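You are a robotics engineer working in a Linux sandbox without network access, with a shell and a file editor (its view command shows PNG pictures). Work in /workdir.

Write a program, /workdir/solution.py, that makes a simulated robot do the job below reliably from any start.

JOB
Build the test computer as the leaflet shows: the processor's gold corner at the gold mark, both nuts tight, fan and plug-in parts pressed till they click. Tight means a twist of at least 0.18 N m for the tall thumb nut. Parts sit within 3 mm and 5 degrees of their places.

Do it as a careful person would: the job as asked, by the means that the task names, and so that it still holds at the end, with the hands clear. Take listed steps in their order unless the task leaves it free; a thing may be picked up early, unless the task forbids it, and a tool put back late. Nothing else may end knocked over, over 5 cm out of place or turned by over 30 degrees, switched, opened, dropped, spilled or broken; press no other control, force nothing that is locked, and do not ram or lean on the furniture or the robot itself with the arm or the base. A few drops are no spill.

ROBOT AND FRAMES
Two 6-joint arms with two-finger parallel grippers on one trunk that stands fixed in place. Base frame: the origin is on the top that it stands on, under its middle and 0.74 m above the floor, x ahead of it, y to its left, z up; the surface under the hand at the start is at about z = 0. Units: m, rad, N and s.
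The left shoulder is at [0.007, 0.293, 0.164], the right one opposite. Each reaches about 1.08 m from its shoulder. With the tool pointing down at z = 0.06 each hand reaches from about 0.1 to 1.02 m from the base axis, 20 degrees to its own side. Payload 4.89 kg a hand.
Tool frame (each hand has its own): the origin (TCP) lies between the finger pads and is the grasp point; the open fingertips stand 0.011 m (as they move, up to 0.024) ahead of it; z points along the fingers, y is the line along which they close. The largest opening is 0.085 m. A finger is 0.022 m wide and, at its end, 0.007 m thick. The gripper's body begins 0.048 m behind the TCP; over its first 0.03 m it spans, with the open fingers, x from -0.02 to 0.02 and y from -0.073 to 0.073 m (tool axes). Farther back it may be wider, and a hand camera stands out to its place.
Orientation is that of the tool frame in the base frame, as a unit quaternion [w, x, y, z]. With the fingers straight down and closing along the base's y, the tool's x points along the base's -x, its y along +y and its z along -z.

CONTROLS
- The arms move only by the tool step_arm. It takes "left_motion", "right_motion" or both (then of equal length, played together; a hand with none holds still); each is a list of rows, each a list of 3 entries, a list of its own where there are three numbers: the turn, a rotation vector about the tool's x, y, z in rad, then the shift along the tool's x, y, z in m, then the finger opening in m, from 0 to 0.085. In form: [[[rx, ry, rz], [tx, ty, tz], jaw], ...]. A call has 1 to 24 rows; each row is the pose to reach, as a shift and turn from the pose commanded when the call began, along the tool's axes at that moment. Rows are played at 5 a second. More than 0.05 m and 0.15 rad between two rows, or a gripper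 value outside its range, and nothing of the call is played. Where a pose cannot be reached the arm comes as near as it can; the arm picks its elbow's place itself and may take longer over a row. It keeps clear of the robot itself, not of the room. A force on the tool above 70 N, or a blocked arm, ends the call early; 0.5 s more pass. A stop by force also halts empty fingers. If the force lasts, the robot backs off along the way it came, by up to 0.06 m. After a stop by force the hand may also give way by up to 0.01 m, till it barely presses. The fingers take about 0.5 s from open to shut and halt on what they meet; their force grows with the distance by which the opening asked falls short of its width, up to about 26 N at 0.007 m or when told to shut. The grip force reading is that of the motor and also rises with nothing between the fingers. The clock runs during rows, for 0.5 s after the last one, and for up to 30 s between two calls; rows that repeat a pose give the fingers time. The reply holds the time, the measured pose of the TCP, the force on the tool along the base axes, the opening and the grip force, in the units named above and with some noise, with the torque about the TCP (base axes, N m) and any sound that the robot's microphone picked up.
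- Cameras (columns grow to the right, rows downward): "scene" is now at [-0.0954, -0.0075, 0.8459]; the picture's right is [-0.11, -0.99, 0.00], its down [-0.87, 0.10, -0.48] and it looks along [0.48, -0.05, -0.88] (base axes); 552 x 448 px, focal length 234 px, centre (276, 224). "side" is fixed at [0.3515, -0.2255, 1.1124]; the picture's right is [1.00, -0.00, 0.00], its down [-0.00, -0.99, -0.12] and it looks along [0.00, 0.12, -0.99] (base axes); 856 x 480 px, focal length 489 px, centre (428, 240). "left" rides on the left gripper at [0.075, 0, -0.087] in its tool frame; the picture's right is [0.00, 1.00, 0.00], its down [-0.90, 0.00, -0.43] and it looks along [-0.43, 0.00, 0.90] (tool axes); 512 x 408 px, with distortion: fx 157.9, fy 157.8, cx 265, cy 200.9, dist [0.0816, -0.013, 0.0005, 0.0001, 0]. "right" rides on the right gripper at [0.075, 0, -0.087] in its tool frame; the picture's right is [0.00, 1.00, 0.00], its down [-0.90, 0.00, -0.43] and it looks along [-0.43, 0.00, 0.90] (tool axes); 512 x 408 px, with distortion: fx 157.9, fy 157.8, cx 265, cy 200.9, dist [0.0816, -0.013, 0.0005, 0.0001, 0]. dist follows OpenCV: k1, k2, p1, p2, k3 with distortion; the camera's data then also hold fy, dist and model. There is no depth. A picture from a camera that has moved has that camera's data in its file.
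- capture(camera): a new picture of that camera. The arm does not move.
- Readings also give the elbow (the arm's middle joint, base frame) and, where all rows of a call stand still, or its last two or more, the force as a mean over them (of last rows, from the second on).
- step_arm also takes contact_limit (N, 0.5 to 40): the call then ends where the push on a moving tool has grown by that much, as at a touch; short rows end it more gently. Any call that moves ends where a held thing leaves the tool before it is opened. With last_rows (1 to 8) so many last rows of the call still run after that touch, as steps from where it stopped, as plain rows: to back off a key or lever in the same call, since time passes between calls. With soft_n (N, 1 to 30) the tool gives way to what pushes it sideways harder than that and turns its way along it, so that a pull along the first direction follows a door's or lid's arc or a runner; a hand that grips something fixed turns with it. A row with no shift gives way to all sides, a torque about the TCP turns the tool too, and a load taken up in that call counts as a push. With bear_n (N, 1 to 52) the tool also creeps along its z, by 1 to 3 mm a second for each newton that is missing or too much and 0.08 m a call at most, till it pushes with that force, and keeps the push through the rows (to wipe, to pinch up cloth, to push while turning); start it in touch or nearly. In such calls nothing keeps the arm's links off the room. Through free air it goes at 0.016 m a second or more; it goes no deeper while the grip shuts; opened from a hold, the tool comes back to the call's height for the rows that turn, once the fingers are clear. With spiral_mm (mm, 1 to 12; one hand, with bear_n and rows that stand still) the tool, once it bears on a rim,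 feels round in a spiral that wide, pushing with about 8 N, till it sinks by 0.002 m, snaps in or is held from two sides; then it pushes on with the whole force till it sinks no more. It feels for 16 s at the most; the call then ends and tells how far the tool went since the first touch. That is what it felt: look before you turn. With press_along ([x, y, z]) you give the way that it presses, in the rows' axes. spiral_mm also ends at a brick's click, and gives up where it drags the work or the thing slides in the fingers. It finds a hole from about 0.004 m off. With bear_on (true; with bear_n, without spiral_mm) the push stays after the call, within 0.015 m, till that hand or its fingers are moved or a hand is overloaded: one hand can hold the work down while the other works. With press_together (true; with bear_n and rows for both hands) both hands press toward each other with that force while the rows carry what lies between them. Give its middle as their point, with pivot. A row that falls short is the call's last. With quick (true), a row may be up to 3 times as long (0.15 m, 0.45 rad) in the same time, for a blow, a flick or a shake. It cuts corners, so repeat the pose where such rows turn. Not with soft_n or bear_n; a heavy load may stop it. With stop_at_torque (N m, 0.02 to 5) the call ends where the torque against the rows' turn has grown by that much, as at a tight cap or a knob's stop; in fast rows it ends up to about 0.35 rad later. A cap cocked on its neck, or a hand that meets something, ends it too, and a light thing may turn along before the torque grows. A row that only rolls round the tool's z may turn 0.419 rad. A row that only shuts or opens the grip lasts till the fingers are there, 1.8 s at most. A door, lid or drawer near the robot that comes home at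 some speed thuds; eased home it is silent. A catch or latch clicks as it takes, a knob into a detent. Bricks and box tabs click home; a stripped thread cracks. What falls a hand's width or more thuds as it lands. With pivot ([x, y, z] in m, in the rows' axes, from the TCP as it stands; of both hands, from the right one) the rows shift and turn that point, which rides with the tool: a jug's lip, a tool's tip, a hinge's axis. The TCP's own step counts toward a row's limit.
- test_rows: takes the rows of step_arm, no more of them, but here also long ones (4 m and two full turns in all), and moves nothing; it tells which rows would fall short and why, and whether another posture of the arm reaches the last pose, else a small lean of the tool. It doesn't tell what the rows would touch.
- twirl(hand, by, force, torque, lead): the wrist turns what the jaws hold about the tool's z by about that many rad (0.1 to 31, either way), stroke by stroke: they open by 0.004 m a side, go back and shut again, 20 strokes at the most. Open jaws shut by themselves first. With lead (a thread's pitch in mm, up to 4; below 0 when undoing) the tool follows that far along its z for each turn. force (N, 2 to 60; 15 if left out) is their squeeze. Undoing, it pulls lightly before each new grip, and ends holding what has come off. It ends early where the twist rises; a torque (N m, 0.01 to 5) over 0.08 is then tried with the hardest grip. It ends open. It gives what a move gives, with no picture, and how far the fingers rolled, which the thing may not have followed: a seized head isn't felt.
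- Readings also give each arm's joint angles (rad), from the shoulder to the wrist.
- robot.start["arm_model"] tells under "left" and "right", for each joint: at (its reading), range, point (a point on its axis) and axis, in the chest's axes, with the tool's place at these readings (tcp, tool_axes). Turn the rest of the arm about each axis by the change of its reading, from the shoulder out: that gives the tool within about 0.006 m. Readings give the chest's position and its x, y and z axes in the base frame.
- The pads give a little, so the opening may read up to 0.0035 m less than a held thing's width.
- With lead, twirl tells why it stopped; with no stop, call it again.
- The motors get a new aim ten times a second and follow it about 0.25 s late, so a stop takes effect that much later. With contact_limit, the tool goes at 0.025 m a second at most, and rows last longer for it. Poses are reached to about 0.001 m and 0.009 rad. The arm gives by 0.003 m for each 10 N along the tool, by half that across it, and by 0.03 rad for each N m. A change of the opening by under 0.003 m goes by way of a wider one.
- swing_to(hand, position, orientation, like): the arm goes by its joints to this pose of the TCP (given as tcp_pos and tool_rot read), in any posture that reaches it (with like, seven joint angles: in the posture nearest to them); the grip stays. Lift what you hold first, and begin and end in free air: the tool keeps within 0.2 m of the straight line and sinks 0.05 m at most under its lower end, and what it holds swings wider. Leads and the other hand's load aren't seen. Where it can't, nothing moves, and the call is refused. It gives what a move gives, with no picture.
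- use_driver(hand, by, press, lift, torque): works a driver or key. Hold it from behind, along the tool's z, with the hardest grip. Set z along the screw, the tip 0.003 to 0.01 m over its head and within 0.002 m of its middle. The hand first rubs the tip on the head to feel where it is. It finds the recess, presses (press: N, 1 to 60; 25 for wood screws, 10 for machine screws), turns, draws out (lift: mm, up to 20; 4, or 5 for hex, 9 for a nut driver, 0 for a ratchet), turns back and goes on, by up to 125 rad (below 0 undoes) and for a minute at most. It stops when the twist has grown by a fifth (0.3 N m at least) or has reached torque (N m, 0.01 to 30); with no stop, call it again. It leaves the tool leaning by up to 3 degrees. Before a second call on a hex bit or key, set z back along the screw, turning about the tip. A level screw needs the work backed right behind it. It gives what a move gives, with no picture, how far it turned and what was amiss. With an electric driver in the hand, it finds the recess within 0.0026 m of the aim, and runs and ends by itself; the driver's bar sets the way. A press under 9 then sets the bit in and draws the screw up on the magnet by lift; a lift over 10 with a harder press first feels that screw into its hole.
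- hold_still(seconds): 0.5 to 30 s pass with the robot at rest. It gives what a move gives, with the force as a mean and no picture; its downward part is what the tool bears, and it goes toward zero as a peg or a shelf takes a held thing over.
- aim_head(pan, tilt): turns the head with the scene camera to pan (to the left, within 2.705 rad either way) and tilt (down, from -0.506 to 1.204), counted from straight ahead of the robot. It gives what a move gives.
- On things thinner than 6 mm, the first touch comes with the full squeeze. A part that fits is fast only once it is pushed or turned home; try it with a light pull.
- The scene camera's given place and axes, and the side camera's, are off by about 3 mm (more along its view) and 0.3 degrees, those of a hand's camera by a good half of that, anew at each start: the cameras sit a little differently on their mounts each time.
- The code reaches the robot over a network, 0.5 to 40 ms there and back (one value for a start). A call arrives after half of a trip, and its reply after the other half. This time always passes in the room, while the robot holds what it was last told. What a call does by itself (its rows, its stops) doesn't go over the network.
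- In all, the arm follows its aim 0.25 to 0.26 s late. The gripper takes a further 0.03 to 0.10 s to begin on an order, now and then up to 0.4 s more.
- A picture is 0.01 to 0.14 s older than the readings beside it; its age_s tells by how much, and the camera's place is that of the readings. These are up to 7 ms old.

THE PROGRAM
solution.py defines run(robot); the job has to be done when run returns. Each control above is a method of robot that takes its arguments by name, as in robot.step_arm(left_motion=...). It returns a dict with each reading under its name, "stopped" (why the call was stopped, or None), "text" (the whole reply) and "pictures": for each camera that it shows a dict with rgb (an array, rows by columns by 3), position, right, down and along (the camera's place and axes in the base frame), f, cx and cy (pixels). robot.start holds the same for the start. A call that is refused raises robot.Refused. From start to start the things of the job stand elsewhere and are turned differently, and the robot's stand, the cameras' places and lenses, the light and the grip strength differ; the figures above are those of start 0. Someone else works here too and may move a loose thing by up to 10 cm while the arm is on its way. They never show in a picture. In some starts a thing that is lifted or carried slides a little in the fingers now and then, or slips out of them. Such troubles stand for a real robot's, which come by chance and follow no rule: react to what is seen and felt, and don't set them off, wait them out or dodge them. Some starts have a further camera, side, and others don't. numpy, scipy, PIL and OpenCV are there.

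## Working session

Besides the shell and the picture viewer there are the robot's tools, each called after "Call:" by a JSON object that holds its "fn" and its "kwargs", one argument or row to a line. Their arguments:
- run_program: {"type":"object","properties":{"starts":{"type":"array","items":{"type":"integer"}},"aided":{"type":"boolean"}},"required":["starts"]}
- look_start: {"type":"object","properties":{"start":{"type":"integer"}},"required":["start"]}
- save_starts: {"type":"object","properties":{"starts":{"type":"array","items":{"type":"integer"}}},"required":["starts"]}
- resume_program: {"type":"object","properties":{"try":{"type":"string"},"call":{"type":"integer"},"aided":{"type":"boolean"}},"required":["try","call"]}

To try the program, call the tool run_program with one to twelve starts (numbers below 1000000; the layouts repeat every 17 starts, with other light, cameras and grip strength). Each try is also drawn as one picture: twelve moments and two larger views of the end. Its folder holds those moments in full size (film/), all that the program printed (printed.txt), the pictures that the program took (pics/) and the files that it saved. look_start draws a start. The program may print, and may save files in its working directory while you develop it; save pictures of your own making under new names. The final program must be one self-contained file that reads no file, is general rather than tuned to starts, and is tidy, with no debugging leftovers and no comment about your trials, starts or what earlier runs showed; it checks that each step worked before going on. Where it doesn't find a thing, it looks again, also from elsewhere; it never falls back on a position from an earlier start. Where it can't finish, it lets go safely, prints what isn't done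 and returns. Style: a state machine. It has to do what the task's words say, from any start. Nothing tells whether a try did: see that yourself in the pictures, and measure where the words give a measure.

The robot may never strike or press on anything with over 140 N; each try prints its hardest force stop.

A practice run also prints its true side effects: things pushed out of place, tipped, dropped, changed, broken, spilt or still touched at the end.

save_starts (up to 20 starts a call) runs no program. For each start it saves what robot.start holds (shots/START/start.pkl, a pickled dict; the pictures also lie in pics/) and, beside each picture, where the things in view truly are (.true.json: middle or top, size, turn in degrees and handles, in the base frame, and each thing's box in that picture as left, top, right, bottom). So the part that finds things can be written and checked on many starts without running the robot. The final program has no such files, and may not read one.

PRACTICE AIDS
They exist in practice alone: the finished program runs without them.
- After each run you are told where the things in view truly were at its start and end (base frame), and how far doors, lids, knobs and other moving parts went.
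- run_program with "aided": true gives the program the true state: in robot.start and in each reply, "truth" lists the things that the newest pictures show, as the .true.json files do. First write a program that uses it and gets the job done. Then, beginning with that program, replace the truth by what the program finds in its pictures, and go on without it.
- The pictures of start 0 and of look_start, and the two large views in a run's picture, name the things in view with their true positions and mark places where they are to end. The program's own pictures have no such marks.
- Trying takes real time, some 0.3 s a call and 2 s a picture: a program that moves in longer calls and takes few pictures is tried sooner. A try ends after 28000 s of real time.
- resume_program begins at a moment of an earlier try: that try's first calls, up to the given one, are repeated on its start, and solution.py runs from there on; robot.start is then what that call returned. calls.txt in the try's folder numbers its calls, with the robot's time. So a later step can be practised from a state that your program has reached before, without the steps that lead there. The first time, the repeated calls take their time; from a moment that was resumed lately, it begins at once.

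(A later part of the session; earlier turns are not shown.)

```bash
cd /workdir && cat lg.sh && for s in 17 23 27 33; do echo == $s; grep -nE 'INJECT|GIVEUP|^!!' runs/024_start$s/detail.txt | grep -v 'injected' | cut -c1-130 | uniq -f1 | head -70; done
```

```text
# lg.sh run from to
python3 - "$@" <<'P'
import sys,re,os
run,a,b=(sys.argv[1:]+[''])[:3]; W=int(os.environ.get('W',200)); on=False; out=[]; st=''
for l in open(f'/workdir/runs/{run}/detail.txt'):
    l=l.rstrip()
    if re.search(a,l): on=True
    if on and b and re.search(b,l): break
    if not on: continue
    if not l.startswith((' ','!')): st=l.split()[0]
    if l.startswith('    settled'):
        n=int(l.split()[-1]); 
        if st in('insert','hand_over'):
            del out[len(out)-n:len(out)-1]
        continue
    if re.match('    stock|next_part|plan |approach|grasp|carry_over|release|aim|    board|push_home',l): continue
    if st=='screw' and l.startswith('     #') and '[' not in l.split(' o')[-1]: continue
    if st=='release' and l.startswith('     #') and 'heard' not in l: continue
    if l.startswith('    measure') and not os.environ.get('M') and st!='check': continue
    l=re.sub(r'stopped in row \d+ \(\w+ hand\): the force on the tool changed by as much as was asked.*','TOUCH',l)
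    l=re.sub(r'stopped in row \d+ \(\w+ hand\):','S:',l); l=re.sub(r"the \w+ tool went since the first touch: \[.*?\]',",'',l); l=re.sub(r' real\d+','',l)
    l=re.sub(r"\['hardest press.*?stops so far: .'\]|'hardest press.*?stops so far: .',? ?",'',l)
    l=re.sub(r' +',' ',l).replace('[ ','[').replace(' ]',']').replace("'",'').replace('-0. ','0 ').replace('. ',' ').replace('.]',']').replace('bear_n: ','b').replace(', spiral_mm: ',' sp')
    l=re.sub(r' t\d{2,} ',' ',l).replace('it sank and bears again, or is held from both sides','SANK')
    out.append(l[:W])
print('\n'.join(out))
P
== 17
30:   INJECT processor [21. 62. 91.]
88:   INJECT copper block [34. 27. 85.]
106:!! copper block: the fingers did not close on it as they should
200:   INJECT cooler [ 36.  27. 107.]
255:   INJECT nut 1 [34. 74. 83.]
456:   INJECT nut 2 [ 67.  29. 102.]
553:   INJECT fan [ 41.  47. 106.]
615:   INJECT memory module 1 [   7. -134.   83.]
650:!! memory module 1: the fingers met something
761:   INJECT memory module 3 [   4. -101.   80.]
809:!! memory module 3: the fingers met something
952:!! memory module 3: it does not go in
1024:   INJECT memory module 4 [  11. -162.   79.]
1219:   GIVEUP memory module 4
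1250:   INJECT network card [-30.  47.  74.]
1321:   INJECT buzzer [-37.  87. 163.]
1341:   INJECT buzzer [ 13.  88. 219.]
1448:   INJECT battery [-72.  36. 111.]
1522:   INJECT disk drive [ 52. 150.  86.]
1583:!! The test computer is built.
== 23
30:   INJECT processor [33. 26. 89.]
199:   INJECT copper block [29. 67. 89.]
253:   INJECT cooler [ 37.  29. 106.]
370:!! nut 1: it has slipped in the fingers, or out of them
389:   INJECT nut 1 [35. 76. 83.]
588:   INJECT nut 2 [ 37. -19.  81.]
869:   INJECT fan [ 43.  45. 124.]
929:   INJECT memory module 1 [   6. -136.   81.]
981:!! memory module 1: it is no longer as it was
1071:   INJECT memory module 3 [   8. -138.   76.]
1251:   GIVEUP memory module 3
1265:   INJECT memory module 4 [  10. -203.   81.]
1478:   GIVEUP memory module 4
1509:   INJECT network card [-29.  45. 102.]
1556:!! network card: the other hand did not get hold of it
1607:!! network card: the right hand was stopped on its way
1626:!! network card: the fingers did not close on it as they should
1708:   INJECT buzzer [-25.  -6. 100.]
1737:!! buzzer: it is no longer as it was
1910:   GIVEUP buzzer
1952:!! battery: row 1 steps farther than a row can; nothing moved
1953:!! BUG lution.py", line 1297, in settle
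1975:   INJECT battery [ 11.  69. 223.]
2011:!! battery: it is not to be seen
2013:   GIVEUP battery
2030:   INJECT disk drive [ 27. 117.  98.]
2064:!! disk drive: the left hand was stopped on its way
2120:!! disk drive: matmul: Input operand 1 does not have enough dimensions (has 0, gufunc core with signature (n?,k),(k,m?)->(n?,
2121:!! BUG                         ~^^^^^^^^^^^^^
2156:!! disk drive: matmul: Input operand 1 does not have enough dimensions (has 0, gufunc core with signature (n?,k),(k,m?)->(n?,
2157:!! BUG                         ~^^^^^^^^^^^^^
2177:!! disk drive: matmul: Input operand 1 does not have enough dimensions (has 0, gufunc core with signature (n?,k),(k,m?)->(n?,
2178:!! BUG                         ~^^^^^^^^^^^^^
2212:!! disk drive: matmul: Input operand 1 does not have enough dimensions (has 0, gufunc core with signature (n?,k),(k,m?)->(n?,
2213:!! BUG                         ~^^^^^^^^^^^^^
2233:!! disk drive: matmul: Input operand 1 does not have enough dimensions (has 0, gufunc core with signature (n?,k),(k,m?)->(n?,
2234:!! BUG                         ~^^^^^^^^^^^^^
2268:!! disk drive: matmul: Input operand 1 does not have enough dimensions (has 0, gufunc core with signature (n?,k),(k,m?)->(n?,
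2269:!! BUG                         ~^^^^^^^^^^^^^
2289:!! disk drive: matmul: Input operand 1 does not have enough dimensions (has 0, gufunc core with signature (n?,k),(k,m?)->(n?,
2290:!! BUG                         ~^^^^^^^^^^^^^
2323:!! disk drive: the right hand was stopped on its way
2348:!! disk drive: matmul: Input operand 1 does not have enough dimensions (has 0, gufunc core with signature (n?,k),(k,m?)->(n?,
2349:!! BUG                         ~^^^^^^^^^^^^^
2383:!! disk drive: matmul: Input operand 1 does not have enough dimensions (has 0, gufunc core with signature (n?,k),(k,m?)->(n?,
2384:!! BUG                         ~^^^^^^^^^^^^^
2404:!! disk drive: matmul: Input operand 1 does not have enough dimensions (has 0, gufunc core with signature (n?,k),(k,m?)->(n?,
2405:!! BUG                         ~^^^^^^^^^^^^^
2439:!! disk drive: matmul: Input operand 1 does not have enough dimensions (has 0, gufunc core with signature (n?,k),(k,m?)->(n?,
2440:!! BUG                         ~^^^^^^^^^^^^^
2458:   GIVEUP disk drive
2462:!! The test computer is built.
== 27
30:   INJECT processor [35. 28. 62.]
224:   GIVEUP processor
226:!! Not done: copper block, cooler, nut 1, nut 2, fan, memory module 1, memory module 2, memory module 3, memory module 4, netw
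== 33
30:   INJECT processor [33. 28. 86.]
153:   INJECT copper block [35. 25. 86.]
208:   INJECT cooler [ 35.  27. 107.]
267:   INJECT nut 1 [68. 90. 70.]
353:   INJECT nut 2 [ 36. -18. 100.]
450:   INJECT fan [ 53. 117. 105.]
500:   INJECT memory module 1 [  2. -55.  82.]
665:   GIVEUP memory module 1
712:   INJECT memory module 3 [   7. -138.   74.]
782:!! memory module 3: there is no room above it
825:!! memory module 3: it is no longer as it was
904:!! memory module 3: there is no room above it
930:   GIVEUP memory module 3
944:   INJECT memory module 4 [   2. -118.   81.]
964:!! memory module 4: the fingers met something
980:!! memory module 4: the fingers did not close on it as they should
1026:!! memory module 4: the fingers met something
1057:!! memory module 4: the fingers did not close on it as they should
1086:!! memory module 4: the fingers met something
1130:   GIVEUP memory module 4
1150:   INJECT network card [127. -60. 150.]
1279:!! buzzer: it is not to be seen
1281:   GIVEUP buzzer
1297:   INJECT battery [ 52. -67. 108.]
1371:!! battery: matmul: Input operand 1 does not have enough dimensions (has 0, gufunc core with signature (n?,k),(k,m?)->(n?,m?)
1372:!! BUG                         ~^^^^^^^^^^^^^
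1392:!! battery: matmul: Input operand 1 does not have enough dimensions (has 0, gufunc core with signature (n?,k),(k,m?)->(n?,m?)
1393:!! BUG                         ~^^^^^^^^^^^^^
1427:!! battery: matmul: Input operand 1 does not have enough dimensions (has 0, gufunc core with signature (n?,k),(k,m?)->(n?,m?)
1428:!! BUG                         ~^^^^^^^^^^^^^
1448:!! battery: matmul: Input operand 1 does not have enough dimensions (has 0, gufunc core with signature (n?,k),(k,m?)->(n?,m?)
1449:!! BUG                         ~^^^^^^^^^^^^^
1483:!! battery: matmul: Input operand 1 does not have enough dimensions (has 0, gufunc core with signature (n?,k),(k,m?)->(n?,m?)
1484:!! BUG                         ~^^^^^^^^^^^^^
1504:!! battery: matmul: Input operand 1 does not have enough dimensions (has 0, gufunc core with signature (n?,k),(k,m?)->(n?,m?)
1505:!! BUG                         ~^^^^^^^^^^^^^
1539:!! battery: matmul: Input operand 1 does not have enough dimensions (has 0, gufunc core with signature (n?,k),(k,m?)->(n?,m?)
1540:!! BUG                         ~^^^^^^^^^^^^^
1560:!! battery: matmul: Input operand 1 does not have enough dimensions (has 0, gufunc core with signature (n?,k),(k,m?)->(n?,m?)
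1561:!! BUG                         ~^^^^^^^^^^^^^
1595:!! battery: matmul: Input operand 1 does not have enough dimensions (has 0, gufunc core with signature (n?,k),(k,m?)->(n?,m?)
1596:!! BUG                         ~^^^^^^^^^^^^^
1616:!! battery: matmul: Input operand 1 does not have enough dimensions (has 0, gufunc core with signature (n?,k),(k,m?)->(n?,m?)
1617:!! BUG                         ~^^^^^^^^^^^^^
1651:!! battery: matmul: Input operand 1 does not have enough dimensions (has 0, gufunc core with signature (n?,k),(k,m?)->(n?,m?)
1652:!! BUG                         ~^^^^^^^^^^^^^
1672:!! battery: matmul: Input operand 1 does not have enough dimensions (has 0, gufunc core with signature (n?,k),(k,m?)->(n?,m?)
1673:!! BUG                         ~^^^^^^^^^^^^^
1707:!! battery: matmul: Input operand 1 does not have enough dimensions (has 0, gufunc core with signature (n?,k),(k,m?)->(n?,m?)
1708:!! BUG                         ~^^^^^^^^^^^^^
1726:   GIVEUP battery
1740:   INJECT disk drive [ 74. 185.  75.]
1834:!! disk drive: matmul: Input operand 1 does not have enough dimensions (has 0, gufunc core with signature (n?,k),(k,m?)->(n?,
1835:!! BUG                         ~^^^^^^^^^^^^^
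1855:!! disk drive: matmul: Input operand 1 does not have enough dimensions (has 0, gufunc core with signature (n?,k),(k,m?)->(n?,
1856:!! BUG                         ~^^^^^^^^^^^^^
1890:!! disk drive: matmul: Input operand 1 does not have enough dimensions (has 0, gufunc core with signature (n?,k),(k,m?)->(n?,
1891:!! BUG                         ~^^^^^^^^^^^^^
1911:!! disk drive: matmul: Input operand 1 does not have enough dimensions (has 0, gufunc core with signature (n?,k),(k,m?)->(n?,
1912:!! BUG                         ~^^^^^^^^^^^^^
1946:!! disk drive: matmul: Input operand 1 does not have enough dimensions (has 0, gufunc core with signature (n?,k),(k,m?)->(n?,
1947:!! BUG                         ~^^^^^^^^^^^^^
1967:!! disk drive: matmul: Input operand 1 does not have enough dimensions (has 0, gufunc core with signature (n?,k),(k,m?)->(n?,
1968:!! BUG                         ~^^^^^^^^^^^^^
2002:!! disk drive: matmul: Input operand 1 does not have enough dimensions (has 0, gufunc core with signature (n?,k),(k,m?)->(n?,
2003:!! BUG                         ~^^^^^^^^^^^^^
2023:!! disk drive: matmul: Input operand 1 does not have enough dimensions (has 0, gufunc core with signature (n?,k),(k,m?)->(n?,
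2024:!! BUG                         ~^^^^^^^^^^^^^
2058:!! disk drive: matmul: Input operand 1 does not have enough dimensions (has 0, gufunc core with signature (n?,k),(k,m?)->(n?,
2059:!! BUG                         ~^^^^^^^^^^^^^
```

```bash
cd /workdir && cat src/k_job.py
```

```text
# ----------------------------------------------------------------------------
# The job
# ----------------------------------------------------------------------------

NUT_TORQUE = 0.25  # N m
NUT_PITCH = 1.0
PATIENCE = 12      # troubles with one part before the job is given up
ROUNDS = 5         # searches of the whole bench for one part
SWAYS = (-1, -1, 0.7, 0.7, -1, -1, 0.7, 0.7, -0.3, -0.3)  # to work a part in that rubs in its slot
DITHER = [(0, 0), (0, 0), (0, 1.2), (0, -1.2), (1.2, 0), (-1.2, 0)]  # where to aim, try by try


class Job:
    """The state machine: each state is a method that returns the next state."""

    def __init__(self, robot):
        self.cell = Cell(robot)
        self.rig, self.bench = self.cell.rig, self.cell.bench
        self.part = self.hand = None  # the part whose turn it is, and the hand that deals with it
        self.reviews = 0
        self.begin_afresh()

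    def begin_afresh(self):
        self.troubles = self.attempts = self.misses = self.rounds = 0
        self.last_seen, self.guesses, self.views = None, [], []
        self.pick = self.put = self.meeting = None
        self.shunned = []
        self.watched = False
        self.rig.heard = ""

    def run(self):
        state = self.survey
        while state:
            try:
                state = state()
            except Exception as trouble:  # a Trouble, a refused call, or sums that have no answer
                print(f"{self.part.name if self.part else 'bench'}: {trouble}")
                self.troubles += 1
                if state in (self.give_up, self.finish):
                    break
                state = self.recover if self.troubles <= PATIENCE else self.give_up
        undone = [part.name for part in self.bench.parts if not part.fitted]
        print("Not done: " + ", ".join(undone) if undone else "The test computer is built.")

    # Finding

    def survey(self):
        cell = self.cell
        first = cell.find_mainboard()
        close, wide = [], []
        for hand in cell.hands:
            close += cell.look_from(hand, cell.board_poses(hand))
            wide += cell.look_from(hand, cell.overview_poses(hand))
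        if len(close) < 4 or cell.calibrate(close, first + wide) < 0.55:
            raise Trouble("the pictures of the mainboard do not agree")
        cell.take_stock(close + wide)
        return self.next_part

    def next_part(self):
        self.begin_afresh()
        self.part = next((part for part in self.bench.parts if not part.fitted), None)
        if self.part is None:
            return self.review
        return self.find if self.part.pose is None else self.inspect

    def demand(self):
        """How credible a sight of the part has to be: the longer it has been sought, the less."""
        return CREDIBLE - 0.08 * self.rounds

    def find(self):
        """Look for the part round where it was last, then over the whole bench."""
        part, cell = self.part, self.cell
        if not self.guesses and self.last_seen is not None:
            last, self.last_seen = self.last_seen, None
            point = carry(last, part.design.middle)
            self.guesses = cell.guesses(part, cell.look_round(point), grid_of(point, 180, 180), last, 0.08, True, self.demand())[:3]
        while not self.guesses:
            self.rounds += 1
            if self.rounds > ROUNDS:
                print(f"{part.name}: it is not to be seen")
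                return self.give_up
            views = cell.look_over_bench(((110, -50), (-50, 110), (200, -130))[self.rounds % 3])
            self.guesses = cell.guesses(part, views, self.bench.places(), moved=self.rounds % 3 != 2, demand=self.demand())[:3]
        part.pose = self.guesses.pop(0)
        return self.inspect

    def inspect(self):
        part = self.part
        expected, middle = part.pose, part.middle
        self.views = self.cell.close_views(part)
        credibility = self.cell.recognise(part, self.views) if self.views else 0
        if 0.3 < credibility < CREDIBLE + 0.05:
            self.views += self.cell.close_views(part, self.views)
            credibility = self.cell.recognise(part, self.views)
        if norm(part.middle - middle) > 12:
            part.doubt = 0.0
        if credibility - part.doubt < self.demand():
            if not part.decoys:
                self.last_seen = expected
            part.decoys += [(place, credibility - part.doubt) for place in (middle, part.middle)]
            part.pose, part.doubt = None, 0.0
            return self.find
        part.haunt = part.middle if credibility > CREDIBLE else None
        self.cell.measure_neighbours(part, self.views)
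        return self.judge

    def judge(self):
        """A part that is in its seat already needs only what is still missing."""
        part, fastening = self.part, self.part.design.fastening
        beside, above = self.bench.astray(part)
        if self.bench.sits_right(part) and (self.listen() or fastening == LAID):
            return self.tick_off
        self.attempts += 1
        if self.attempts > PATIENCE:
            return self.give_up
        if fastening == SCREWED and beside < 4 and above < part.design.entered:
            return self.screw
        if fastening == CLICKED and beside < (12 if part.fast else 7) and above < 7 and part.thumbings < 3:
            return self.thumb
        return self.plan

    # Taking

    def plan(self):
        part, hands = self.part, self.cell.hands
        grips = [grip for grip in part.design.grips
                 if all(max(apart(part.pose @ grip.pose, tool)) > 15 for tool in self.shunned)]
        direct, cost = plan_direct(hands, self.bench, part, part.pose, grips)
        self.pick, self.put, self.meeting = *(direct or (None, None)), None
        if cost > 18:
            picks = reaches(hands, part.design, grips, [part.pose], self.bench.things(part), 150)
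            passed, passed_cost = plan_handover(picks, self.bench, part)
            if passed_cost + 3 < cost:
                self.pick, self.put, self.meeting = passed
            elif not direct and picks:
                self.pick = picks[0]
        if self.pick is None or len(self.shunned) > 2:
            self.shunned = []
            return self.drag
        self.hand = self.pick.hand
        return self.approach

    def drag(self):
        """The part can't be taken where it lies: put the tips of the shut fingers on it and draw it clear."""
        part, steps = self.part, drags(self.bench, self.part)
        tip = shift(*part.middle[:2], part.top + 1) @ DOWN
        grips = [Grip(inverse(part.pose) @ tip @ turn(Z, yaw) @ turn(Y, slant) @ shift(0, 0, -tip_depth(0) - abs(slant) / 6), 0,
                      part.design.middle) for slant in (0, -25, 25) for yaw in range(0, 360, 45)]
        hand = self.come_above(grips, part.pose).hand
        hand.lift(part.middle[2] - part.top - 31, 4, contact_limit=3)
        things = self.bench.things(part)
        for step in steps:
            if hand.gripper().at(shift(*step) @ hand.aim).gap(things) > 1:
                hand.bear(4)
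                hand.move(shift(*step) @ hand.aim, 4, contact_limit=8)
                part.pose = shift(*step) @ part.pose
                break
        hand.lift(50)
        hand.set_jaw(WIDE)
        return self.inspect

    def approach(self):
        """Come near, and see whether the part is still there."""
        part, hand, cell, crown = self.part, self.hand, self.cell, self.part.design.crown
        cell.park(hand.other)
        self.shunned.append(self.pick.tool)
        cell.go(hand, self.pick.tool @ shift(0, 0, -45), self.pick.opening)
        view = hand.look()
        _, pose = cell.measure(part, part.pose, self.views + [view])
        moved = norm(carry(pose, crown) - carry(part.pose, crown)).max() > 3
        if moved or likeness(part.design.shape, pose[None], [view], screens=self.bench.things(part))[0] < 0.35:
            self.shunned.pop()
            part.doubt += 0.1
            hand.advance(-30)
            raise Trouble("it is no longer as it was")
        part.pose = pose
        return self.grasp

    def grasp(self):
        part, hand, grip = self.part, self.hand, self.pick.grip
        self.reach_in(hand, part.pose @ grip.pose)
        if grip.bite < 7 and fingers(grip.width).at(raised(hand.aim, -2.5)).gap(self.bench.things(part)) < 0:
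            self.feel_ground(hand, grip)
        hand.set_jaw(0)
        if not hand.pinches(grip):
            part.doubt += 0.15 * (hand.opening < 1)
            hand.let_go(self.pick.opening)
            raise Trouble("the fingers did not close on it as they should")
        pose, part.pose = part.pose, None
        hand.take(part, grip, pose)
        if hand.lift(30, contact_limit=25 if part.fast else 15) and hand.holding:
            hand.let_go(self.pick.opening)
            part.pose, part.doubt = pose, part.doubt + 0.15
            raise Trouble("it does not come free")
        part.fast, part.thumbings, part.doubt, part.decoys = False, 0, 0.0, []
        self.guesses, self.rounds = [], 0
        if hand.pinches(grip) or self.troubles < 2:  # one slip is not the grip's fault
            self.shunned.pop()
        self.check_hold()
        if self.put is None:
            return self.set_down
        return self.show if self.meeting is None else self.hand_over

    def reach_in(self, hand, goal):
        """Slide the open fingers round a part."""
        hand.settle(goal @ shift(0, 0, -26), fingertips(hand.opening), (0.65, 0.65, 1.0))
        if hand.advance(26, 8, wait=1, contact_limit=6) and apart(hand.tool, goal)[0] > 2.5:
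            hand.advance(-45)
            raise Trouble("the fingers met something")

    def feel_ground(self, hand, grip):
        """Bring the fingers so low that they will just clear the ground when they shut, and reach farther."""
        planned, growth = hand.aim, (tip_depth(grip.width) - tip_depth(hand.opening)) * -hand.aim[2, 2]
        if hand.lift(-growth - 5, 1, contact_limit=3):
            hand.move(raised(planned, hand.tool[2, 3] - planned[2, 3] + growth + 0.2), wait=1)
        else:
            hand.move(planned, wait=1)

    def check_hold(self):
        if not self.hand.pinches(self.hand.grip):
            raise Trouble("it has slipped in the fingers, or out of them")

    def hand_over(self):
        giver, taker, grip, cell = self.hand, self.hand.other, self.put.grip, self.cell
        cell.go(giver, self.meeting @ inverse(giver.carried))
        self.check_hold()
        opening = min(WIDE, grip.width + 10)
        cell.go(taker, giver.load @ grip.pose @ shift(0, 0, -60), opening)
        if not cell.measure_load(giver, [giver.look(), taker.look()]):
            raise Trouble("it is not seen in the fingers")
        if hands_clear(self.part.design, giver.present_grip(), grip, opening) < 0.5:
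            raise Trouble("it has moved too far in the fingers to be passed on")
        self.reach_in(taker, giver.load @ grip.pose)
        taker.set_jaw(0)
        if not taker.pinches(grip):
            taker.let_go(opening)
            raise Trouble("the other hand did not get hold of it")
        taker.take(self.part, grip, giver.load)
        self.hand = taker
        giver.let_go(giver.opening + 8, 60)
        self.check_hold()
        return self.show

    def show(self):
        """The buzzer rolls when it is taken, so its pins have to be found again."""
        hand, cell = self.hand, self.cell
        if self.part.design is not BUZZER:
            return self.carry_over
        cell.park(hand.other)
        cell.go(hand, shift(380, 30 * hand.sign, 220) @ turn(Z, 75) @ DOWN)
        self.check_hold()
        if not cell.measure_pins(hand):
            raise Trouble("its pins are not to be seen")
        return self.carry_over if self.choose_seat(self.bench.seats(self.part)) else self.regrip

    def choose_seat(self, seats):
        """Tells whether the hand can bring the part to one of the seats as it holds it now."""
        hand = self.hand
        ways = reaches([hand], self.part.design, [hand.present_grip()], seats, self.bench.things(), 1)
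        if ways:
            self.put = ways[0]
        return bool(ways)

    def regrip(self):
        """The part sits so in the fingers that it can't be fitted: pass it to the other hand, or put it down."""
        hand = self.hand
        passed, _ = plan_handover([Reach(hand, hand.present_grip(), hand.load, hand.opening, 0)], self.bench, self.part)
        if passed is None:
            return self.set_down
        _, self.put, self.meeting = passed
        self.cell.park(hand.other)
        return self.hand_over

    def set_down(self):
        """Put the part on a clear spot, to take it anew."""
        hand = self.hand
        self.cell.park(hand.other)
        spots = list(itertools.islice(clear_spots(hand, self.bench), 16))
        if not spots:
            raise Trouble("there is no clear spot for it")
        handy = (spot for spot in spots if plan_direct(self.cell.hands, self.bench, self.part, spot, self.part.design.grips)[0])
        self.cell.go(hand, raised(next(handy, spots[0]) @ inverse(hand.carried), 25))
        hand.lift(-40, 4, contact_limit=3)
        self.part.pose = hand.load
        self.part.haunt = self.part.middle
        hand.let_go(hand.opening + 10)
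        return self.inspect

    # Fitting

    def seat(self):
        return self.bench.seat_near(self.part, self.put.pose)

    def height(self):
        """How far the held part is above its seat."""
        return self.hand.load[2, 3] - self.seat()[2, 3]

    def carry_over(self):
        hand, lead = self.hand, self.part.design.lead
        self.cell.park(hand.other)
        above, droop = raised(self.seat() @ inverse(hand.carried), lead + 14), min(36, max(self.part.design.size) / 3)
        self.cell.go(hand, raised(above, droop))
        if hand.move(above, 9, contact_limit=4):  # it has swung in the fingers
            hand.lift(15)
        self.check_hold()
        self.watched = self.cell.watch(hand.other, [raised(hand.tool, -lead - 14), raised(hand.tool, 30)])
        return self.aim

    def look_with_both(self):
        return [self.hand.look()] + ([self.hand.other.look()] if self.watched else [])

    def aim(self):
        hand, cell = self.hand, self.cell
        self.check_hold()
        views = self.look_with_both()
        if not cell.measure_load(hand, views, self.misses > 0):
            raise Trouble("it is not seen in the fingers")
        cell.measure_board(views)
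        if self.choose_seat([self.seat()]):
            return self.insert
        return self.carry_over if self.choose_seat(self.bench.seats(self.part)) else self.regrip

    def insert(self):
        """Lower the part till it bears, and feel for the way in if it has met the rim."""
        hand, design = self.hand, self.part.design
        goal = self.seat() @ shift(*DITHER[self.misses % len(DITHER)], 0) @ inverse(hand.carried)
        foot, start = carry(hand.carried, design.foot), design.lead + 2
        for _ in range(3):
            hand.settle(raised(goal, start), foot, (0.45, 0.45, 1.5))
            hand.lift(-start - 4, 2, contact_limit=4)
            self.check_hold()
            if hand.offset(goal, foot)[:2].max() < 1 or self.height() < 3 and design.fastening != CLICKED:
                break
            start = min(start, self.height() + 3.5)
        hand.bear(5)
        if self.height() > design.entered:
            hand.bear(10, spiral_mm=3)
        if self.height() > design.entered:
            return self.withdraw
        return self.push_home if design.fastening == CLICKED else self.release

    def listen(self):
        """Tells whether the part is fast: a click says that it has gone home, a pop that it has come loose."""
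        sounds, self.rig.heard = self.rig.heard, ""
        if "snap" in sounds or "pop" in sounds:
            self.part.fast = sounds.rfind("snap") > sounds.rfind("pop")
        return self.part.fast

    def press(self, forces, sways=(0,) * 5):
        """Press ever harder till the part clicks. Tells whether it has."""
        for force in forces:
            if not self.listen() and not (self.hand.part and self.height() < -2.5):
                self.hand.bear(force, sways)
        return self.listen()

    def push_home(self):
        """Press the part in. If it slides in the fingers instead but is well in its socket, the thumb will do the rest."""
        hand, design = self.hand, self.part.design
        if self.press((10, 16, 21), SWAYS if design.leans.sum() == 1 else (0,) * 5):
            return self.release
        hand.ease()
        seen = self.cell.measure_load(hand, self.look_with_both())
        way = carry(hand.load, design.foot) - carry(self.seat(), design.foot)
        return self.release if seen and abs(way[:, :2]).max() < 2 and -1.5 < way[:, 2].mean() < 3.2 else self.withdraw

    def withdraw(self):
        self.misses += 1
        self.hand.ease()
        self.hand.lift(self.part.design.lead + 14 - self.height())
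        if self.misses % len(DITHER) == 0:
            raise Trouble("it does not go in")
        return self.show if self.part.design is BUZZER and self.misses % 2 == 0 else self.aim

    def release(self):
        hand, part, seat = self.hand, self.part, self.seat()
        spare = self.put.opening - hand.grip.width
        hand.ease()
        if part.design.leans.any():
            hand.draw(seat @ inverse(hand.carried), part.design.leans)
            if spare < 7 and not part.design.rolls:  # fingers that spring open would knock its neighbour askew
                hand.set_jaw(hand.opening - 1)
                hand.lift(8, 4)
        part.pose = raised(seat, self.height() if part.design.fastening == SCREWED else 0)
        hand.let_go(hand.opening + spare)
        return self.screw if part.design.fastening == SCREWED else self.check

    def come_above(self, grips, pose):
        """Bring a hand above one of the grips on the part. Returns that Reach."""
        ways = reaches(self.cell.hands, self.part.design, grips, [pose], self.bench.things(self.part), 1)
        if not ways:
            raise Trouble("there is no room above it")
        way = min(ways, key=lambda way: way.cost + 2 * (way.hand is not self.hand))
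        self.hand, self.watched = way.hand, False
        self.cell.park(way.hand.other)
        self.cell.go(way.hand, raised(way.tool, 30), way.grip.width and way.grip.width + 9)
        return way

    def screw(self):
        """Run the nut down with long strokes of the wrist, then tighten it."""
        part = self.part
        seat = self.bench.seats(part)[0]
        height = part.pose[2, 3] - seat[2, 3]
        way = self.come_above(part.design.from_above(NUT_HEAD, 8), raised(seat, height))
        hand, sense = way.hand, way.hand.arm.axes[5] @ way.hand.arm.tool[:3, 2]
        self.reach_in(hand, way.tool)
        for _ in range(int(height / NUT_PITCH)):
            hand.roll(-2.9 - sense * hand.joints[5])
            hand.set_jaw(0)
            stopped = not hand.pinches(way.grip) or hand.roll(5.8, stop_at_torque=0.12)
            hand.set_jaw(NUT_HEAD + 9)
            if stopped:
                break
            hand.lift(-NUT_PITCH * 5.8 / (2 * np.pi))
        for _ in range(3):
            reply = self.rig.call("twirl", hand=hand.side, by=12, force=15, torque=NUT_TORQUE, lead=NUT_PITCH)
            hand.aim = hand.tool
            if reply["stopped"]:
                break
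        part.pose, part.fast = seat, "torque asked for" in str(reply["stopped"])
        hand.let_go(NUT_HEAD + 9)
        return self.check

    def thumb(self):
        """With the tips of the shut fingers on the highest end of the part, draw it upright and press it home."""
        part, design = self.part, self.part.design
        part.thumbings += 1
        seat = self.bench.seat_near(part, part.pose)
        ways = carry(part.pose, design.crown) - carry(seat, design.crown)
        high = ways[:, 2] > ways[:, 2].max() - 1
        way, end = ways[high].mean(0), design.crown[high].mean(0) - design.top
        above = self.come_above(design.from_above(0, -1), shift(*way) @ seat @ shift(*end))
        hand = above.hand
        hand.settle(raised(above.tool, 5), fingertips(0), (1, 1, 2))
        hand.lift(-14, 2, contact_limit=3)
        upright = shift(*-way) @ hand.tool
        hand.bear(5)
        hand.draw(upright, design.leans)
        hand.bear(20)
        self.press((28, 36))
        hand.bear(5)
        hand.draw(upright, design.leans)
        hand.lift(55)
        hand.set_jaw(WIDE)
        part.pose = seat
        return self.check

    def check(self):
        """See whether the part sits at its place; in doubt, take a closer look."""
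        part = self.part
        views = self.look_with_both()
        self.cell.measure_board(views)
        fast = self.listen() or part.design.fastening == LAID
        expected = part.pose
        credibility, part.pose = self.cell.measure_seated(part, views)
        if not (fast and credibility > CREDIBLE and self.bench.sits_right(part)):
            part.pose = expected
            return self.inspect
        return self.tick_off

    def tick_off(self):
        self.part.fitted = True
        self.part.pose = self.bench.seat_near(self.part, self.part.pose)
        return self.next_part

    def review(self):
        """See that the plug-in parts have not been pushed askew since they were fitted."""
        self.reviews += 1
        views = []
        for part in self.bench.parts:
            if part.design.fastening == CLICKED and part.design is not FAN and self.reviews <= 3:
                if not (views and all(view.sees_well(part.middle + part.design.size * Z / 2) for view in views)):
                    views = self.cell.close_views(part)
                    self.cell.measure_board(views)
                if views:
                    credibility, pose = self.cell.measure_seated(part, views)
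                    part.pose = pose if credibility > CREDIBLE else part.pose
                    part.fitted = credibility > CREDIBLE and self.bench.sits_right(part)
        return self.finish if all(part.fitted for part in self.bench.parts) else self.next_part

    # Ending, well or badly

    def recover(self):
        """Get back to a known state after a step that has not worked."""
        part = self.part
        if part is None:
            return self.survey if not self.reviews else self.review
        for hand in self.cell.hands:
            if hand.force[2] > 6:
                hand.lift(25)
            if hand.part:
                hand.set_jaw(0)
                if hand.holding:
                    self.hand = hand
                    if not hand.pinches(hand.grip):
                        return self.set_down
                    return self.show if self.troubles % 2 and self.choose_seat(self.bench.seats(part)) else self.regrip
                self.last_seen, hand.part = hand.load, None
                hand.lift(max(0, 120 - hand.aim[2, 3]))
        return self.find if part.pose is None else self.inspect

    def give_up(self):
        for self.hand in self.cell.hands:
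            if self.hand.holding:
                try:
                    self.set_down()
                except Trouble:
                    self.hand.lift(-self.hand.aim[2, 3], contact_limit=3)
                    self.hand.let_go(self.hand.opening + 10)
        return self.finish

    def finish(self):
        for hand in sorted(self.cell.hands, key=lambda hand: hand is self.hand):
            self.cell.park(hand)
        return None


def run(robot):
    Job(robot).run()
```

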